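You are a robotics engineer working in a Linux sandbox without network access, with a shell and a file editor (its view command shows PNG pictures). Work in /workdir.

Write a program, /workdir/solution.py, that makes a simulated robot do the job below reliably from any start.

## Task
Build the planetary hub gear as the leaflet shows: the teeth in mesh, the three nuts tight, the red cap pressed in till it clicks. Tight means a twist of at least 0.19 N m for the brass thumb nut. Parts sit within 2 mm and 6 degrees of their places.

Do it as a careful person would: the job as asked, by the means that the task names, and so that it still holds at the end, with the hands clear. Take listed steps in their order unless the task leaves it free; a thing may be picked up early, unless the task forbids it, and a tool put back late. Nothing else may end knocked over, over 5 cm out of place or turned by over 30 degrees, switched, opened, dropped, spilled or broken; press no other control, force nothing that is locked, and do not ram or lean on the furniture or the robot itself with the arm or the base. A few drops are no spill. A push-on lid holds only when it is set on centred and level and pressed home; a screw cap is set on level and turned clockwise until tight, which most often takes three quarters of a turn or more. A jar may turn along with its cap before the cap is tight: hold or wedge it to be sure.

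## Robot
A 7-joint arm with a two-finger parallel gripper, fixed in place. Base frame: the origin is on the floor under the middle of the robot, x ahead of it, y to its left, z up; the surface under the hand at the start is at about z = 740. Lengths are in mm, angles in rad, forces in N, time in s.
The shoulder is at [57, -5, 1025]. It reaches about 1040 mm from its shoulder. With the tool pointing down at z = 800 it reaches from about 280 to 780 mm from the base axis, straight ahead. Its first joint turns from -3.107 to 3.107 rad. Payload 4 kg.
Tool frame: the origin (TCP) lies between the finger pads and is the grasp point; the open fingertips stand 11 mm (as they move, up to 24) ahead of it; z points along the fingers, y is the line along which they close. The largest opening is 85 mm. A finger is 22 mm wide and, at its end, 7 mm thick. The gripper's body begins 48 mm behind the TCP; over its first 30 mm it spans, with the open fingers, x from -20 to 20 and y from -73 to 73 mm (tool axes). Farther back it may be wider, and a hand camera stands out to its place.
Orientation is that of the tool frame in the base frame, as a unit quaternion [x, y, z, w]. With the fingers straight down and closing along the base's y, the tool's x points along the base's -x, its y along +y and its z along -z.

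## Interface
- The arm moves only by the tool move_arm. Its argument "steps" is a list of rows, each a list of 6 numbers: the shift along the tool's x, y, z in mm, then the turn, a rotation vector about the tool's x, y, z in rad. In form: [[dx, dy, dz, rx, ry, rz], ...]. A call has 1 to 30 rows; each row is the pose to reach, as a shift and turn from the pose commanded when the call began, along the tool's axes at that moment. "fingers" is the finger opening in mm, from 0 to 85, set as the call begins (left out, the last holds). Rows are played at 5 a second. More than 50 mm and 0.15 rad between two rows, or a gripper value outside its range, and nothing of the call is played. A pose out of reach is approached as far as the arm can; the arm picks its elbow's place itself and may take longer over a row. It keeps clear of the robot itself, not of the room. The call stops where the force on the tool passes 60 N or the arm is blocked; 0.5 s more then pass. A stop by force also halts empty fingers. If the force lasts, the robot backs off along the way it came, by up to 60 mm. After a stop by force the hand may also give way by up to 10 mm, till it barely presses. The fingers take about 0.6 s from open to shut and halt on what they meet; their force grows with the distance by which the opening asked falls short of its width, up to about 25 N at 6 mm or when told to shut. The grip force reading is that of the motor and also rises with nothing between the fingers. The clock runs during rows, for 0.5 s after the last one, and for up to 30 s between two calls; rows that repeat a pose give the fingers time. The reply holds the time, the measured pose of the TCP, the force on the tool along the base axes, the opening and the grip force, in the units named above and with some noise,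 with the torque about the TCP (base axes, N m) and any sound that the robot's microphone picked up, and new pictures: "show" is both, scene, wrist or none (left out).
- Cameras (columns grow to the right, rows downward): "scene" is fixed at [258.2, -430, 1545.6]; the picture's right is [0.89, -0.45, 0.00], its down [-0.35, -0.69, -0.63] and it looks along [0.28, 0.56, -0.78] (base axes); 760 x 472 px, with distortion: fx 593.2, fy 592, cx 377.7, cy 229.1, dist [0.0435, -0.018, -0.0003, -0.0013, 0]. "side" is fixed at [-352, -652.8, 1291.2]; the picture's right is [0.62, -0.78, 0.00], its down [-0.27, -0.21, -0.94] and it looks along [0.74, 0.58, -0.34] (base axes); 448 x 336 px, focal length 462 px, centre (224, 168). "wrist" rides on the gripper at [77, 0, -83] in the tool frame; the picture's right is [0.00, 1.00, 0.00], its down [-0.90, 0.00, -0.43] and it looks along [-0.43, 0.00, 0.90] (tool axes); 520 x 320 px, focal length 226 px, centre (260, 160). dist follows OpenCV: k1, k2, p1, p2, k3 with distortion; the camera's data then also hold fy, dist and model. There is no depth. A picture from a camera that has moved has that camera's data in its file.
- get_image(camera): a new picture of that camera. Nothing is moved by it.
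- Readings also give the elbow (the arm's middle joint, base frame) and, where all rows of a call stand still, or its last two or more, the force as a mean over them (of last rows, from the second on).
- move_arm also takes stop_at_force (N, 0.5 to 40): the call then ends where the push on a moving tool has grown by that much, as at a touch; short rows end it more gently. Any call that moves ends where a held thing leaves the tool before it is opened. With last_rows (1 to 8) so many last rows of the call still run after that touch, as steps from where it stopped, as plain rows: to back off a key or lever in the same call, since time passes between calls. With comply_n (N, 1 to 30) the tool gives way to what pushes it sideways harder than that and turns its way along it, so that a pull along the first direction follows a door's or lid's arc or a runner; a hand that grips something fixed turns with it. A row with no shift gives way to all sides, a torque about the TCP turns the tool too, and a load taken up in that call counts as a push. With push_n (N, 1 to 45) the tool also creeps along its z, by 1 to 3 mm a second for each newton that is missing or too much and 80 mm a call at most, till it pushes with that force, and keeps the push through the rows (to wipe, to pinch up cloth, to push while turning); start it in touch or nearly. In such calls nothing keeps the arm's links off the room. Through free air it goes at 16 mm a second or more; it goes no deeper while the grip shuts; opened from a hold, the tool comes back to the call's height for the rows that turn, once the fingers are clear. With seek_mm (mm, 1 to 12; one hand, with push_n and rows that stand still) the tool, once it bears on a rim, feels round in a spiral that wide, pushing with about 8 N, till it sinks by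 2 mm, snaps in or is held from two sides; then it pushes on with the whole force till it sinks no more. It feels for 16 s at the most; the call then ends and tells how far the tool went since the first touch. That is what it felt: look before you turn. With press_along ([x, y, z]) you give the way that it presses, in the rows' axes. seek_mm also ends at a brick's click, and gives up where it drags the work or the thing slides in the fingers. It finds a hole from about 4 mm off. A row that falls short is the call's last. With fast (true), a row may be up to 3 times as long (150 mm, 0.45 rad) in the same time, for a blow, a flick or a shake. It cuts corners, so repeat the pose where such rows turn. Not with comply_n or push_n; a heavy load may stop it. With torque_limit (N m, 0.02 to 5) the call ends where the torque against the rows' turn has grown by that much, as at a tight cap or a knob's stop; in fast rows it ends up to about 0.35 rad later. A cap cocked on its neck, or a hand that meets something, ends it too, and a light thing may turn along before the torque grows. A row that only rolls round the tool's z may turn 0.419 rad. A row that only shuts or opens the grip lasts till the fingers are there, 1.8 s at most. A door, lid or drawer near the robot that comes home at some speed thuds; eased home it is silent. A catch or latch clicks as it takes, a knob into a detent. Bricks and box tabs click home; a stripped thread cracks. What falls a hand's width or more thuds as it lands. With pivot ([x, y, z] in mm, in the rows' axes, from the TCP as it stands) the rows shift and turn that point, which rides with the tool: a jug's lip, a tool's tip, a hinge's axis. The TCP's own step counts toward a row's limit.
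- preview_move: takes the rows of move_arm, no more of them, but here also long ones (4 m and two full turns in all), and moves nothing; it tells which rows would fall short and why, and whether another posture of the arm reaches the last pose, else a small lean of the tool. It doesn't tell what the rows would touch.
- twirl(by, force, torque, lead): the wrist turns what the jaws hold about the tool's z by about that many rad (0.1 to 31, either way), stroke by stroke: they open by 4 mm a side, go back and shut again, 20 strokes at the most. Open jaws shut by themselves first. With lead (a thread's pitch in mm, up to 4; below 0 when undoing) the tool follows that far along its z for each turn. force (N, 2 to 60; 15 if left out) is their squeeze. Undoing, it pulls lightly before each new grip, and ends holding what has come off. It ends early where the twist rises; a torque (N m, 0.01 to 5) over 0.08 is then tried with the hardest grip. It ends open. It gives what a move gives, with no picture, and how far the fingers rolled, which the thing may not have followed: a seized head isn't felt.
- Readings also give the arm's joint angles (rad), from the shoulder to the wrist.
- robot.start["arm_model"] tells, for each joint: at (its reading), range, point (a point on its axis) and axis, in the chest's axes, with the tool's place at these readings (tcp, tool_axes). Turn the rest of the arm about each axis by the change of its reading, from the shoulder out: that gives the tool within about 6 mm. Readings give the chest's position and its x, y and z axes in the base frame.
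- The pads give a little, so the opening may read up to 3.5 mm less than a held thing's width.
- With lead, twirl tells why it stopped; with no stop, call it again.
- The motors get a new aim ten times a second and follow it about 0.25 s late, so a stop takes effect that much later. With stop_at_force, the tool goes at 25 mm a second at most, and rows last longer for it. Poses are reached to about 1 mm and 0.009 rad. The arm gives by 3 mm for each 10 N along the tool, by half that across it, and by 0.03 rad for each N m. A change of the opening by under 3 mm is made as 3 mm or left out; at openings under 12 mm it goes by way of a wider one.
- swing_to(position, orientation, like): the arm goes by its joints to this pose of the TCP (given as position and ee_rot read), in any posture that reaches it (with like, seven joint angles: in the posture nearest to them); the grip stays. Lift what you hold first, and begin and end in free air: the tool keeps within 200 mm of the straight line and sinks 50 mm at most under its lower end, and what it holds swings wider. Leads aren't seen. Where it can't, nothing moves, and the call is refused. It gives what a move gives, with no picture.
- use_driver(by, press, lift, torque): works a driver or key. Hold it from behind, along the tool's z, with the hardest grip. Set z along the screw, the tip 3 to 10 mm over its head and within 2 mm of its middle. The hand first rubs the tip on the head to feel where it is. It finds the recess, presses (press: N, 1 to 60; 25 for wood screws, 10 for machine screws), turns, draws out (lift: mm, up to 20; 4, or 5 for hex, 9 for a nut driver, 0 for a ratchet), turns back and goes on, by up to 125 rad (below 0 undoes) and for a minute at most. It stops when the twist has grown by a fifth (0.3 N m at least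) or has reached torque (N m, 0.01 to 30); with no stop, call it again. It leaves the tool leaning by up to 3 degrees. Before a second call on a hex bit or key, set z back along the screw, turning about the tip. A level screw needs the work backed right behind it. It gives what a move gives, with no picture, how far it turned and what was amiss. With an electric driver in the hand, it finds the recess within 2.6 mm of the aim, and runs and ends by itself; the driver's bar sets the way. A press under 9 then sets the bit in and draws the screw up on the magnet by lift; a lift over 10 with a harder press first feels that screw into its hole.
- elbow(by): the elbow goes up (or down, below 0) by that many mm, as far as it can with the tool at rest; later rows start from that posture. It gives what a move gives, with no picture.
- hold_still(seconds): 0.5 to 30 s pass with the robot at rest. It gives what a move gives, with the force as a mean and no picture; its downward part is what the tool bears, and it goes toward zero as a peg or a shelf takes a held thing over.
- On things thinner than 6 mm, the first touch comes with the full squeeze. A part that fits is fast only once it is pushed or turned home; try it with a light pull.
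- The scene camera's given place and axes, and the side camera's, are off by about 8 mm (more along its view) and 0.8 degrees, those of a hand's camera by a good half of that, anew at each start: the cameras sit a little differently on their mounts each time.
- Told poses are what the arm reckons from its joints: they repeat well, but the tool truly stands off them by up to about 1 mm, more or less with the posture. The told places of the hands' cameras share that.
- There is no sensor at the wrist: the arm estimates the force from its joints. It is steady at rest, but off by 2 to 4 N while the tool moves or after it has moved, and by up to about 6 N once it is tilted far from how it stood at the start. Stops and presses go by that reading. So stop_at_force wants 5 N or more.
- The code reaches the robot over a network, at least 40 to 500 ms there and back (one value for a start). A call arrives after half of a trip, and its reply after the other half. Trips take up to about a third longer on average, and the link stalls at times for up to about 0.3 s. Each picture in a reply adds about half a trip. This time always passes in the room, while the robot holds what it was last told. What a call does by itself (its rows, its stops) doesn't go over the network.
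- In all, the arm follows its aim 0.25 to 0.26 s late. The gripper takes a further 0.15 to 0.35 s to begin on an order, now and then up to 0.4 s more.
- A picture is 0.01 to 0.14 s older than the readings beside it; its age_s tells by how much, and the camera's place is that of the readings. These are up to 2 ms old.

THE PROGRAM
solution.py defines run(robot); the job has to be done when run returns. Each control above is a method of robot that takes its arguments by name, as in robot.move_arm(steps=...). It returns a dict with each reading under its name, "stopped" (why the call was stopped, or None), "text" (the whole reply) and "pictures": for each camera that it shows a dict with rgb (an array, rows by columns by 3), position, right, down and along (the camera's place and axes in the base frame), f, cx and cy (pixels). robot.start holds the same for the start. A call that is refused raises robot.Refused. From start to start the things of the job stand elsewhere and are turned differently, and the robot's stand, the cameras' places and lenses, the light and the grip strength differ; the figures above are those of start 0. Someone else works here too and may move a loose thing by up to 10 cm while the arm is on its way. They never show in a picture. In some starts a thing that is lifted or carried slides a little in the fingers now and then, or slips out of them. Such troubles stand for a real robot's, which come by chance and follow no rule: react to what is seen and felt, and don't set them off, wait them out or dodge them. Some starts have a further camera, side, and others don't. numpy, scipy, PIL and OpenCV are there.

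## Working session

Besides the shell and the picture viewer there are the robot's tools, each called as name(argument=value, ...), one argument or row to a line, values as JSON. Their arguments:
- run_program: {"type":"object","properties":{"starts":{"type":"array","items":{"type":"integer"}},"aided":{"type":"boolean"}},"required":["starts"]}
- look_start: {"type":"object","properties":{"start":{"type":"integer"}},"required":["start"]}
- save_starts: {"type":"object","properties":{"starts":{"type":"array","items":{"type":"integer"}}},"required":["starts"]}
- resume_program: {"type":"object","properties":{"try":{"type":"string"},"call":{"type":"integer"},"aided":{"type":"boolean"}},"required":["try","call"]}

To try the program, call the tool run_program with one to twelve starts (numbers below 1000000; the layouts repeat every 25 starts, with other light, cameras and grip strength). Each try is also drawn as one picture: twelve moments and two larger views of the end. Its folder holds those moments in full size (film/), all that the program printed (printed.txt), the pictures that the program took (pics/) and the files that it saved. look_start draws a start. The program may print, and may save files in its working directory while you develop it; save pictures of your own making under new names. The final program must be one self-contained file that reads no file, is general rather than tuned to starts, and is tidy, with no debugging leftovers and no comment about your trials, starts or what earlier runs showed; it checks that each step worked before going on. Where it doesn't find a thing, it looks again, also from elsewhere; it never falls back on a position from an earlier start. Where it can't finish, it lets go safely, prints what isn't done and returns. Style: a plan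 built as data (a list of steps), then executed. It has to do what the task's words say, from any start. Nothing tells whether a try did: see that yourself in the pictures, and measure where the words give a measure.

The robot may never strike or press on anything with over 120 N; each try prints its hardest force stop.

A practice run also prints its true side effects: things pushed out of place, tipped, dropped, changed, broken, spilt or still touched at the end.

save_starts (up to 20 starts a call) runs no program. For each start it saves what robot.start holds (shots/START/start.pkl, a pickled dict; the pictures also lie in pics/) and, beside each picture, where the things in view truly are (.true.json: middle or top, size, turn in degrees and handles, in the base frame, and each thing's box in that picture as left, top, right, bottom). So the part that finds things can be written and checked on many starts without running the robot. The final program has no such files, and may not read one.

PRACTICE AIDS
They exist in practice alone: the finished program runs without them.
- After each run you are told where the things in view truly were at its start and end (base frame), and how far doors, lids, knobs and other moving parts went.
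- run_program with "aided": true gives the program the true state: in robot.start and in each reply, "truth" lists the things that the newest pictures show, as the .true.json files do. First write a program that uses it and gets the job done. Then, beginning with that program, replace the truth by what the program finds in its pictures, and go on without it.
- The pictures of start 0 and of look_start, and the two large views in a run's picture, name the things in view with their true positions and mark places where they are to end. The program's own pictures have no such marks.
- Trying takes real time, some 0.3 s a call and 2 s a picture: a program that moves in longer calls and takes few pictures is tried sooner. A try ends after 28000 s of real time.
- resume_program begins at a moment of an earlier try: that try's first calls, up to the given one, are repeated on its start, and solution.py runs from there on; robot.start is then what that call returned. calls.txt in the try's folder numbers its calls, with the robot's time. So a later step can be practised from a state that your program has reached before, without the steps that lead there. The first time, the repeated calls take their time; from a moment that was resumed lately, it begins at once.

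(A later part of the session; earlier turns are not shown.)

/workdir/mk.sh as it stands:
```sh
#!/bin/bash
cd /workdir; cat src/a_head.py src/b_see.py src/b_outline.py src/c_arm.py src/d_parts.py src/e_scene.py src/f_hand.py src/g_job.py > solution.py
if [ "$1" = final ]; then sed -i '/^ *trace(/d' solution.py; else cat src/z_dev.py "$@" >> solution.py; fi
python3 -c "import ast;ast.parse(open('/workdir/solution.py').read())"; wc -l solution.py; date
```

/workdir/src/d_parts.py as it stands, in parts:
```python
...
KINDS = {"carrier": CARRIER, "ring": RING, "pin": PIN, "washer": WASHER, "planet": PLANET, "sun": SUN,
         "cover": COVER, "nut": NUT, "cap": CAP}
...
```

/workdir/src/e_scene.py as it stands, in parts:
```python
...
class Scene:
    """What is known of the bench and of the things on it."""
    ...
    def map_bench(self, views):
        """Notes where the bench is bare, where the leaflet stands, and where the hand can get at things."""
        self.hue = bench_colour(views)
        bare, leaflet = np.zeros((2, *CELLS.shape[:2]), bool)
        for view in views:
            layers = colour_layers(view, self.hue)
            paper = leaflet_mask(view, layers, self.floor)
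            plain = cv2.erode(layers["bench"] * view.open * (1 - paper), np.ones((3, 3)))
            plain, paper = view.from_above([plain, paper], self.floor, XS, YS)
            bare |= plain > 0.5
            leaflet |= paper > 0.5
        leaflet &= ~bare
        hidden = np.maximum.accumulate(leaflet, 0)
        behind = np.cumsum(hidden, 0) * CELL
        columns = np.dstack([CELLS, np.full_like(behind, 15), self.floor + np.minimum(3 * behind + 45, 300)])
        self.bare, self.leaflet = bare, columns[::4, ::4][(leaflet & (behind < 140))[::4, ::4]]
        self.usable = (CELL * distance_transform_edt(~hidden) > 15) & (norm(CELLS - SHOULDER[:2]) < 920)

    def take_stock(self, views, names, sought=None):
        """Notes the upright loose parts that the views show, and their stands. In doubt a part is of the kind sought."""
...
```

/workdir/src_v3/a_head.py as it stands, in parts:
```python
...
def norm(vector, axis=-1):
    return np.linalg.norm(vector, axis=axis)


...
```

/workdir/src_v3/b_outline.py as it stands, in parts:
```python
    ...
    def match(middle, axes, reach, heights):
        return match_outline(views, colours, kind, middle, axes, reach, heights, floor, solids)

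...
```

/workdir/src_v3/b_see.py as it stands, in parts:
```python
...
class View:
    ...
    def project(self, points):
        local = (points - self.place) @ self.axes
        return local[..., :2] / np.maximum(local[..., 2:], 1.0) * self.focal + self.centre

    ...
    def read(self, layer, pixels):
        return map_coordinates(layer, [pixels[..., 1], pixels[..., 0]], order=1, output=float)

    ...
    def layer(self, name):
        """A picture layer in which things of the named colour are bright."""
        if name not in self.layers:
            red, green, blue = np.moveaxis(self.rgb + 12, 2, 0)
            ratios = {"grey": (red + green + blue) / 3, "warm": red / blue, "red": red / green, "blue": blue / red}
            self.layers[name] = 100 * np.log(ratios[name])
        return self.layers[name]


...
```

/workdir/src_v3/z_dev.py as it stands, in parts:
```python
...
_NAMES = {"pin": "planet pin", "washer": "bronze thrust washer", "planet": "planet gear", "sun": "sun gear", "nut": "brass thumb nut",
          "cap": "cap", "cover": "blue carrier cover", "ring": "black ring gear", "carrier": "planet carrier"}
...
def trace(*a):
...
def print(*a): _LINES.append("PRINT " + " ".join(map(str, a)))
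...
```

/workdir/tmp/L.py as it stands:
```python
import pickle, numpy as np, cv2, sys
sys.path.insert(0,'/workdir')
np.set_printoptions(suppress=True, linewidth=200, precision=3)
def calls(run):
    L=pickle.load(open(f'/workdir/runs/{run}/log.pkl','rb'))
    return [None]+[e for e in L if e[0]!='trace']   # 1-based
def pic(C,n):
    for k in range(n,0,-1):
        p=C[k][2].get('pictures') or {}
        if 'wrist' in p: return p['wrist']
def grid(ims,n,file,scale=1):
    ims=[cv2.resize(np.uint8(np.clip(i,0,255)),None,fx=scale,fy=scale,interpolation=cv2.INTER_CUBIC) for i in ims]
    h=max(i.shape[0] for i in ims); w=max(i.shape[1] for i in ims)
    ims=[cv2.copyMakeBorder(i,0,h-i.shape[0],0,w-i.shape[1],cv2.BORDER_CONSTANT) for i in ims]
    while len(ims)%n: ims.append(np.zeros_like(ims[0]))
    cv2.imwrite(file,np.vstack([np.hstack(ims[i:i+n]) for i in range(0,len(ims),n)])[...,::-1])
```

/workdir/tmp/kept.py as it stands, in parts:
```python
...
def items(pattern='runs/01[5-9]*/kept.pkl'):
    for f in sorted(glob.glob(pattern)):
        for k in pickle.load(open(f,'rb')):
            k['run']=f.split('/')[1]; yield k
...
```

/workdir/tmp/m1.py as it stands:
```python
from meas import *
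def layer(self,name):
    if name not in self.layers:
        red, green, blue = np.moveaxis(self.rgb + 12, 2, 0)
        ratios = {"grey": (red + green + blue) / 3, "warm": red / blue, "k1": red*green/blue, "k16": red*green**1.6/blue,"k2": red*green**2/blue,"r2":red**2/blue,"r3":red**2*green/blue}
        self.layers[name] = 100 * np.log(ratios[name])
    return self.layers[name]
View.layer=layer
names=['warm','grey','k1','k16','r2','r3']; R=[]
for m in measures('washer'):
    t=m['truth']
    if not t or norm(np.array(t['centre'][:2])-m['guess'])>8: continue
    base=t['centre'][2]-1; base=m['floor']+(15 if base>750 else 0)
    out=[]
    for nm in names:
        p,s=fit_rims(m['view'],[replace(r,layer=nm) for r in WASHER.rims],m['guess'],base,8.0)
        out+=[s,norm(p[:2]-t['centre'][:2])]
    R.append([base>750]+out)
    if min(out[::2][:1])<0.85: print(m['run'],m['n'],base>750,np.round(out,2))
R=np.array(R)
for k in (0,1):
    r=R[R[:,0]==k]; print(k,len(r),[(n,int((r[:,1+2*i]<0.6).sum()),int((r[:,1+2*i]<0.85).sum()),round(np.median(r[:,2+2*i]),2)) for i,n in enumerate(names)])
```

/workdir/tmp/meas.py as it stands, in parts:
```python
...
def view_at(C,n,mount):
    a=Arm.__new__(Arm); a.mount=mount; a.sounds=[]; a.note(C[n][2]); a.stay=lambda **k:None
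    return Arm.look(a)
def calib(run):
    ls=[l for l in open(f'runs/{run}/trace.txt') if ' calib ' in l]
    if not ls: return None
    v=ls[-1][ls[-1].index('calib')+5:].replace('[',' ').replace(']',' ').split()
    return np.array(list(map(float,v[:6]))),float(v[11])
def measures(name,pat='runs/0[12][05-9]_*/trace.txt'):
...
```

```bash
cd /workdir; python3 - <<'P'
s=open('tmp/meas.py').read()
s=s.replace("return np.array(list(map(float,v[:6]))),float(v[11])","return np.array(list(map(float,v[:6]))),float(ls[-1].split(']')[2].split()[0])")
open('tmp/meas.py','w').write(s)
s=open('tmp/m1.py').read()
s=s.replace("if min(out[::2][:1])<0.85: print","if min(out[6],out[4],out[10])<0.85: print")
open('tmp/m1.py','w').write(s)
P
PYTHONPATH=$PYTHONPATH:tmp python3 tmp/m1.py | tail -20
```

```text
017_start15 157 False [ 0.08 11.52  0.03  4.6   0.07  6.55  0.07  6.59  0.09 10.85  0.05  6.18]
017_start15 173 False [ 0.16 14.87  0.09  7.29  0.08  8.61  0.09  8.2   0.01 40.7   0.1   8.4 ]
017_start15 190 False [ 0.08 15.17  0.07  9.36  0.05 13.47  0.07 11.51  0.07 14.14  0.04 13.3 ]
017_start15 218 False [0.14 4.51 0.07 4.04 0.03 5.82 0.05 3.26 0.1  3.84 0.05 5.41]
017_start15 220 False [ 0.09 10.39  0.04  5.49  0.1   6.3   0.1   5.54  0.11 11.06  0.07  7.31]
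017_start15 225 False [ 0.08 14.67  0.05 10.24  0.    3.28  0.03 12.    0.05  2.87  0.07  9.21]
017_start15 240 False [ 0.   11.7   0.07  7.1   0.07  8.16  0.13  6.71  0.08  8.04  0.11  7.09]
017_start15 274 False [ 0.08  7.17  0.07  9.31  0.1  10.7   0.08  9.95  0.09 13.71  0.1   9.71]
017_start15 276 False [ 0.09  6.54  0.04  9.97  0.11 12.34  0.1  10.83  0.11  4.96  0.07 10.79]
017_start4 136 False [0.07 9.06 0.04 5.43 0.07 1.49 0.1  3.18 0.07 1.86 0.13 0.87]
017_start4 151 False [ 0.17 10.26  0.14  4.98  0.05  7.26  0.04  9.55  0.04  6.23  0.04  9.82]
017_start4 153 False [ 0.1  11.    0.07 10.38  0.08  1.59  0.04  7.62  0.11  2.59  0.07  7.87]
017_start4 171 False [0.07 4.06 0.05 5.32 0.04 3.18 0.07 5.33 0.07 2.59 0.08 4.34]
017_start4 186 False [ 0.08 10.21  0.07  5.7   0.07  7.07  0.1   5.59  0.04 24.12  0.11  5.83]
017_start8 188 False [ 0.1   3.92  0.13  8.04  0.09  9.99  0.2   8.48  0.09 10.72  0.18  8.42]
017_start8 203 False [ 0.14 10.61  0.08  6.25  0.07  4.07  0.16  4.31  0.05  4.51  0.2   4.09]
017_start8 218 False [ 0.11  6.39  0.07  9.17  0.13  8.43  0.16  8.68  0.09 10.64  0.11  9.19]
017_start8 233 False [ 0.22  5.45  0.04  8.91  0.07 15.84  0.07  8.14  0.13 12.62  0.04  8.22]
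0 79 [('warm', 63, 63, np.float64(7.0)), ('grey', 63, 63, np.float64(6.92)), ('k1', 63, 63, np.float64(7.19)), ('k16', 63, 63, np.float64(7.52)), ('r2', 63, 63, np.float64(7.38)), ('r3', 63, 63, np.float64(7.82))]
1 78 [('warm', 19, 20, np.float64(0.79)), ('grey', 0, 0, np.float64(0.61)), ('k1', 0, 0, np.float64(0.61)), ('k16', 0, 0, np.float64(0.62)), ('r2', 0, 4, np.float64(0.61)), ('r3', 0, 0, np.float64(0.62))]
```

```bash
cd /workdir; cat > tmp/m2.py <<'P'
from meas import *
for m in measures('washer','runs/015_start10/trace.txt'): print(m['n'],m['truth'],m['floor'],m['guess']); break
for m in measures('washer','runs/020_start27/trace.txt'): print(m['n'],m['truth'],m['floor'],m['guess']); break
P
PYTHONPATH=$PYTHONPATH:tmp python3 tmp/m2.py
```

```text
114 {'name': 'bronze thrust washer', 'centre': [499.0, 30.0, 756.0], 'size': [26.0, 26.0, 2.0], 'yaw': -80.0, 'tilt': 0, 'foot_top_z': [755.0, 757.0]} 0.083 [498.87  28.59]
121 {'name': 'bronze thrust washer', 'centre': [609.0, 9.0, 756.0], 'size': [26.0, 26.0, 2.0], 'yaw': -100.0, 'tilt': 0, 'foot_top_z': [755.0, 757.0]} 739.8 [609.6    8.77]
```

```bash
cd /workdir; python3 - <<'P'
s=open('tmp/meas.py').read()
s=s.replace("float(ls[-1].split(']')[2].split()[0])","next((x for x in map(float,v[8:][::-1]) if 736<x<744),739.8)")
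open('tmp/meas.py','w').write(s)
P
PYTHONPATH=$PYTHONPATH:tmp python3 tmp/m1.py | tail -12
```

```text
0 19 [('warm', 0, 0, np.float64(0.51)), ('grey', 0, 0, np.float64(0.53)), ('k1', 0, 0, np.float64(0.53)), ('k16', 0, 0, np.float64(0.53)), ('r2', 0, 0, np.float64(0.53)), ('r3', 0, 0, np.float64(0.53))]
1 138 [('warm', 23, 27, np.float64(0.73)), ('grey', 0, 0, np.float64(0.62)), ('k1', 0, 0, np.float64(0.63)), ('k16', 0, 0, np.float64(0.63)), ('r2', 0, 4, np.float64(0.62)), ('r3', 0, 0, np.float64(0.63))]
```

```bash
cd /workdir; cat > tmp/sv.py <<'P'
from meas import *
from multiprocessing import Pool
cv2.setNumThreads(1)
def survey_of(run):
    c=calib(run); C=calls(run)
    ids=[k for k in range(1,min(len(C),40)) if 'wrist' in (C[k][2].get('pictures') or {})][:8]
    T={}
    for k in ids:
        for t in C[k][2].get('truth') or []:
            for nm,full in S._NAMES.items():
                if t['name'].endswith(full) and nm!='carrier' and not (nm=='pin' and 'block' in t['name']): T[nm,round(t['centre'][0]/4),round(t['centre'][1]/4)]=(nm,np.array(t['centre'][:2]))
                if t['name'].endswith(full) and nm=='carrier': car=np.r_[t['centre'][:2],0]
    return [view_at(C,k,c[0]) for k in ids],c[1],list(T.values()),car
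def one(run):
    try: views,floor,T,car=survey_of(run)
    except Exception as e: return run+' skip'
    sc=Scene(); sc.floor=floor; sc.carrier=car; sc.map_bench(views); sc.take_stock(views,[k for k in KINDS if k!='carrier'])
    miss=[f"{n}@{xy[0]:.0f},{xy[1]:.0f}" for n,xy in T if not any(t.name==n and norm(t.xy-xy)<14 for t in sc.things)]
    false=[f"{t.name}{t.score:.1f}" for t in sc.things if not any(t.name==n and norm(t.xy-xy)<14 for n,xy in T)]
    low=min((t.score,t.name) for t in sc.things if any(t.name==n and norm(t.xy-xy)<14 for n,xy in T))
    return f"{run} n{len(T)} MISS {miss} false {false} low {low[1]}{low[0]:.1f}"
if __name__=='__main__':
    runs={}
    for f in sorted(glob.glob(sys.argv[1] if len(sys.argv)>1 else 'runs/0[12]*/trace.txt')):
        r=f.split('/')[1]
        if r>='015' and ' calib ' in open(f).read(): runs[r.split('_')[1]]=r
    with Pool(2) as p:
        for l in p.imap(one,runs.values()): print(l,flush=True)
P
sed -i 's/ratios = {"grey": (red + green + blue) \/ 3, "warm": red \/ blue,/ratios = {"grey": (red + green + blue) \/ 3, "warm": red * green \/ blue,/' src/b_see.py; sed -i 's/SHOULDER\[:2\]) < 920)/SHOULDER[:2]) < 1000)/' src/e_scene.py; ./mk.sh; PYTHONPATH=$PYTHONPATH:tmp python3 tmp/sv.py
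```

```text
1810 solution.py
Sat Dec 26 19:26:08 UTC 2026
019_start1 n15 MISS [] false ['sun1.2', 'nut2.4', 'cap2.0', 'sun1.3', 'sun1.2'] low cover1.6
015_start10 n15 MISS ['washer@515,-61', 'sun@652,-133'] false ['nut1.9', 'cap2.0', 'sun1.2', 'sun1.1', 'nut1.8'] low washer1.5
016_start11 n15 MISS [] false ['cap2.0', 'sun1.3', 'sun1.2', 'nut2.4'] low cover1.6
015_start13 n15 MISS [] false ['pin1.6', 'nut2.0', 'cap2.0'] low washer1.5
015_start16 n15 MISS [] false ['pin1.3', 'sun1.3', 'nut2.1', 'cap2.0'] low cover1.6
019_start18 n15 MISS [] false ['cap2.0', 'nut2.3'] low cover1.6
016_start2 n15 MISS [] false ['sun1.4', 'cap2.0'] low cover1.6
019_start3 n15 MISS ['sun@687,-112'] false ['cap2.0', 'pin1.3', 'sun1.3', 'nut2.3', 'nut2.2'] low washer1.5
019_start6 n15 MISS [] false ['sun1.3', 'cap2.0', 'nut2.3'] low cover1.6
015_start7 n15 MISS [] false ['cap2.0', 'nut2.5'] low cover1.6
019_start0 n15 MISS [] false ['sun1.2', 'sun1.2', 'cap2.0', 'sun1.1', 'nut2.6'] low cover1.6
019_start12 n15 MISS [] false ['cap2.0', 'nut2.5', 'sun1.2'] low cover1.6
017_start14 n15 MISS [] false ['nut2.4', 'cap2.0'] low cover1.6
019_start15 n15 MISS [] false ['nut1.9', 'cap2.0', 'sun1.2', 'sun1.2'] low cover1.6
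019_start17 n15 MISS [] false ['sun1.3', 'sun1.2', 'sun1.1', 'nut2.8', 'cap2.0'] low cover1.6
019_start19 n15 MISS [] false ['sun1.3', 'sun1.2', 'nut2.2', 'cap2.0'] low cover1.6
019_start4 n15 MISS ['planet@334,81'] false ['cap2.0', 'sun1.2', 'sun1.2', 'nut2.4'] low cover1.6
017_start5 n15 MISS ['planet@463,68', 'washer@457,-148'] false ['sun1.2', 'cap2.0'] low washer1.4
019_start8 n15 MISS [] false ['cap2.0', 'sun1.2', 'nut2.0'] low washer1.4
019_start9 n15 MISS [] false ['sun1.3', 'sun1.2', 'nut2.1', 'cap2.0'] low cover1.6
020_start25 n15 MISS [] false ['cap2.0', 'sun1.1', 'sun1.3', 'nut2.7'] low cover1.6
020_start26 n15 MISS ['washer@525,-6', 'washer@525,-52'] false ['nut2.1', 'cap2.0', 'sun1.3', 'sun1.2'] low cover1.6
020_start27 n15 MISS [] false ['sun1.2', 'cap2.0', 'pin1.7'] low cover1.6
020_start29 n15 MISS ['ring@645,515', 'planet@334,81'] false ['cap2.0', 'ring2.1', 'sun1.2', 'nut2.4'] low cover1.6
020_start30 n15 MISS [] false ['sun1.3', 'nut2.4', 'cap2.0'] low cover1.6
020_start33 n15 MISS ['pin@406,408'] false ['pin1.6', 'cap2.0', 'sun1.2', 'nut2.1'] low washer1.4
020_start34 n15 MISS [] false ['sun1.2', 'nut2.0', 'cap2.0'] low cover1.6
020_start37 n15 MISS [] false ['cap2.0', 'nut2.5', 'sun1.2', 'sun1.2'] low cover1.6
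020_start39 n15 MISS [] false ['cap2.0', 'sun1.2', 'nut2.7'] low cover1.6
020_start40 n15 MISS [] false ['nut2.3', 'cap2.0', 'sun1.3', 'sun1.2'] low cover1.6
020_start43 n15 MISS [] false ['cap2.0', 'nut2.4'] low cover1.6
020_start44 n15 MISS [] false ['sun1.2', 'sun1.2', 'nut2.1', 'cap2.0'] low cover1.6
```

```bash
cd /workdir; cat > tmp/sv2.py <<'P'
from sv import *
ims=[]
for run,xy,z in (('015_start10',(515,-61),17),('015_start10',(652,-133),14),('019_start3',(687,-112),14),('019_start4',(334,81),14),('017_start5',(463,68),14),('017_start5',(457,-148),17),('020_start26',(525,-6),17)):
    views,floor,T,car=survey_of(run); row=[]
    for v in views:
        p=v.project(np.r_[xy,floor+z])
        if 0<p[0]<520 and 0<p[1]<320:
            im=v.rgb*(0.5+0.5*v.open[...,None]); row.append(cv2.getRectSubPix(im,(60,60),tuple(map(float,p))))
    ims+=(row+[np.zeros((60,60,3))]*7)[:7]
grid(ims,14,'tmp/a.png',2.2)
P
PYTHONPATH=$PYTHONPATH:tmp python3 tmp/sv2.py
```

```text
Traceback (most recent call last):
  File "/workdir/tmp/sv2.py", line 8, in <module>
    im=v.rgb*(0.5+0.5*v.open[...,None]); row.append(cv2.getRectSubPix(im,(60,60),tuple(map(float,p))))
                                                    ~~~~~~~~~~~~~~~~~^^^^^^^^^^^^^^^^^^^^^^^^^^^^^^^^
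cv2.error: OpenCV(4.12.0) /io/opencv/modules/imgproc/src/samplers.cpp:420: error: (-210:Unsupported format or combination of formats) Unsupported combination of input and output formats in function 'getRectSubPix'
```

View /workdir/tmp/a.png

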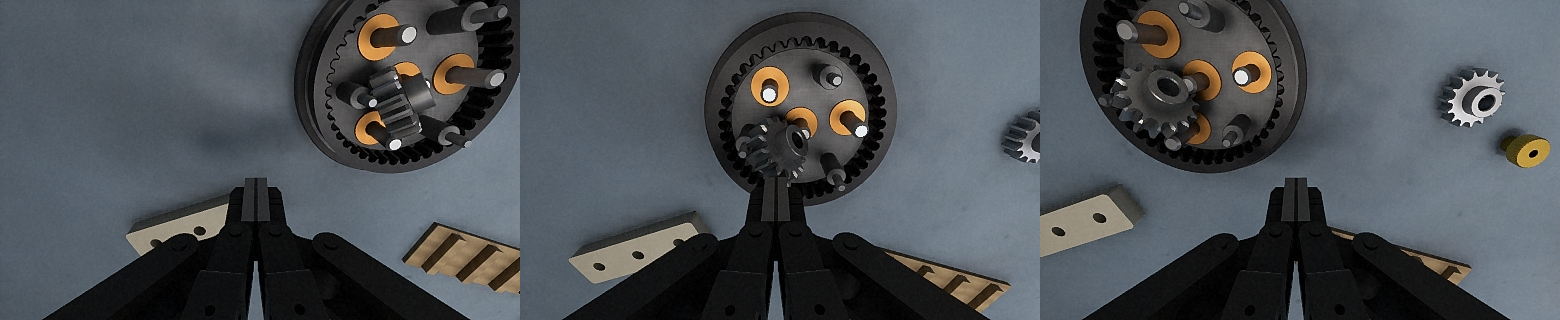

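```bash
cd /workdir; sed -i 's/getRectSubPix(im,/getRectSubPix(np.float32(im),/' tmp/sv2.py; PYTHONPATH=$PYTHONPATH:tmp python3 tmp/sv2.py
```

```text
(no output)
```

View /workdir/tmp/a.png

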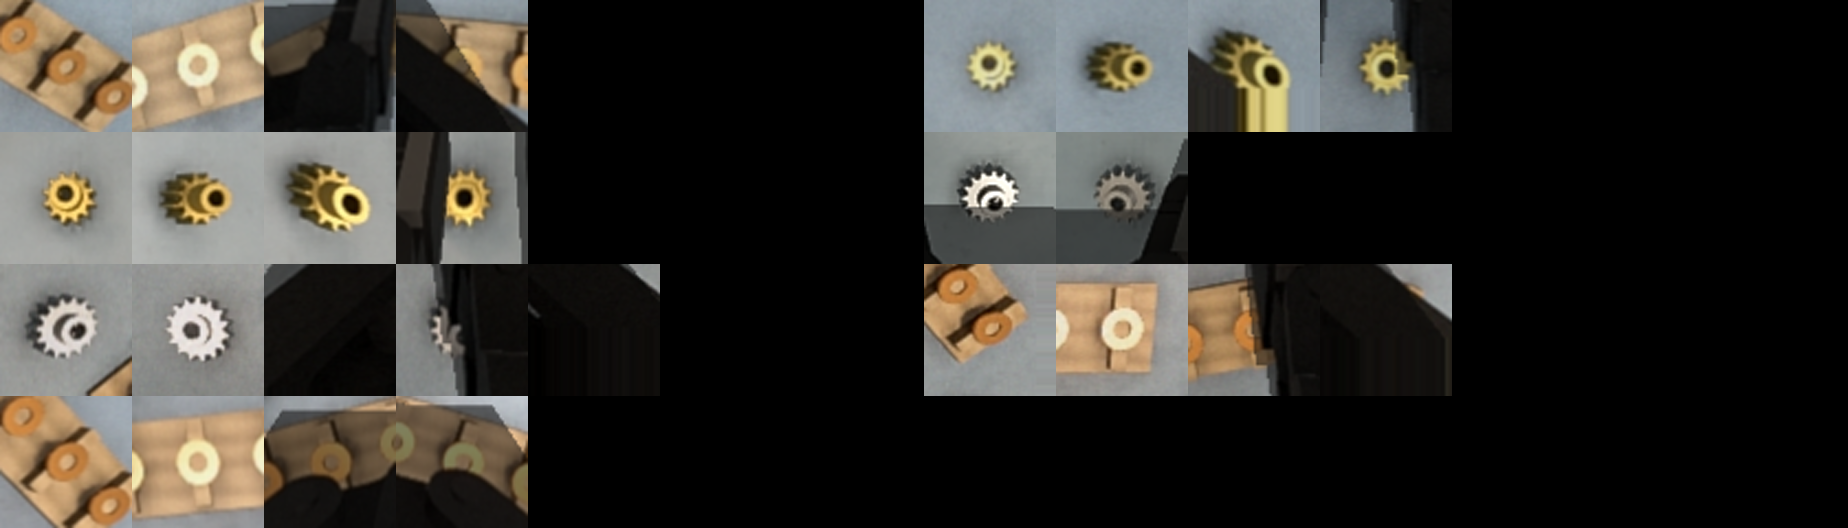

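```bash
cd /workdir; cp -r src src_v4; python3 - <<'P'
import sys; sys.path.insert(0,'tmp')
from L import *
import collections,re
c=collections.Counter()
for run in ('020_start37','020_start26','015_start10','020_start30'):
    for e in calls(run)[1:]:
        s=e[2].get('stopped')
        if s: c[re.sub(r'\d+(\.\d+)?','#',s)[:140]]+=1
for k,v in c.items(): print(v,k)
P
```

```text
85 stopped in row #: the force on the tool changed by as much as was asked; the commanded pose now lies on the row's line, as far along as the 
8 stopped in row #: the held thing left the tool; the commanded pose is now the measured one
3 stopped in row #: the force on the tool passed its limit at # N (the readings are from after the stop); the commanded pose is now the measur
2 stopped in row #: the torque grew by the amount asked; the commanded pose is now the measured one
1 stopped in row #: it sank and bears again, or is held from two sides; the commanded pose is now the measured one
```

```bash
cd /workdir; python3 - <<'P'
import sys; sys.path.insert(0,'tmp')
from L import *
import glob,re,collections
C=calls('020_start39')
for i in range(384,390): print(i,C[i][2]['position'],C[i][2]['contact_force'],C[i][2]['finger_gap'],[ (t['name'][-8:],t['centre'],t['tilt']) for t in C[i][2].get('truth') or [] if 'carrier' in t['name']])
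D=collections.defaultdict(list)
for f in glob.glob('runs/020*/trace.txt'):
    C=calls(f.split('/')[1])
    for l in open(f):
        m=re.match(r'\[(\d+)\] grip (\w+)',l)
        if m:
            n=int(m[1])
            if n+1<len(C) and C[n+1][2]['finger_gap']>5 and 'fingers' not in C[n+1][1]: D[m[2]].append(C[n+1][2]['contact_force'][2]-C[n][2]['contact_force'][2])
for k,v in D.items(): print(k,len(v),np.percentile(v,[0,10,50,100]).round(1))
P
```

```text
384 [482.8, 314.2, 824.9] [0.2, 0.1, 1.2] 29.7 [(' carrier', [474.0, 315.0, 768.0], 0), ('er cover', [473.0, 314.0, 791.0], 0)]
385 [482.2, 314.4, 842.4] [1.8, 0.5, -3.9] 29.7 [(' carrier', [474.0, 315.0, 768.0], 0), ('er cover', [472.0, 314.0, 809.0], 1)]
386 [603.5, 297.8, 820.3] [-19.2, -1.3, 37.3] 29.3 [(' carrier', [600.0, 312.0, 768.0], 0), ('er cover', [601.0, 313.0, 791.0], 0)]
387 [603.5, 297.8, 820.2] [-19.3, -0.3, 36.2] 29.3 [(' carrier', [600.0, 312.0, 768.0], 0), ('er cover', [601.0, 313.0, 791.0], 0)]
388 [603.5, 297.8, 820.2] [-19.4, -0.3, 36.1] 29.3 [(' carrier', [600.0, 312.0, 768.0], 0), ('er cover', [601.0, 313.0, 791.0], 0)]
389 [606.9, 294.8, 820.2] [-4.3, -2.2, 2.8] 29.3 [(' carrier', [604.0, 310.0, 768.0], 0), ('er cover', [604.0, 310.0, 791.0], 0)]
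ring 26 [-10.2  -9.2  -6.   -4.2]
pin 53 [-5.7 -3.6 -1.3  1.4]
washer 47 [-13.7  -9.3  -1.1   2.2]
planet 35 [-5.9 -3.4 -1.9  0.9]
sun 9 [-4.7 -3.3 -1.   0.8]
cover 14 [-7.1 -6.3 -4.6 -2.8]
cap 12 [-9.5 -5.1 -2.   0.4]
nut 6 [-2.7 -2.2 -1.4  0. ]
```

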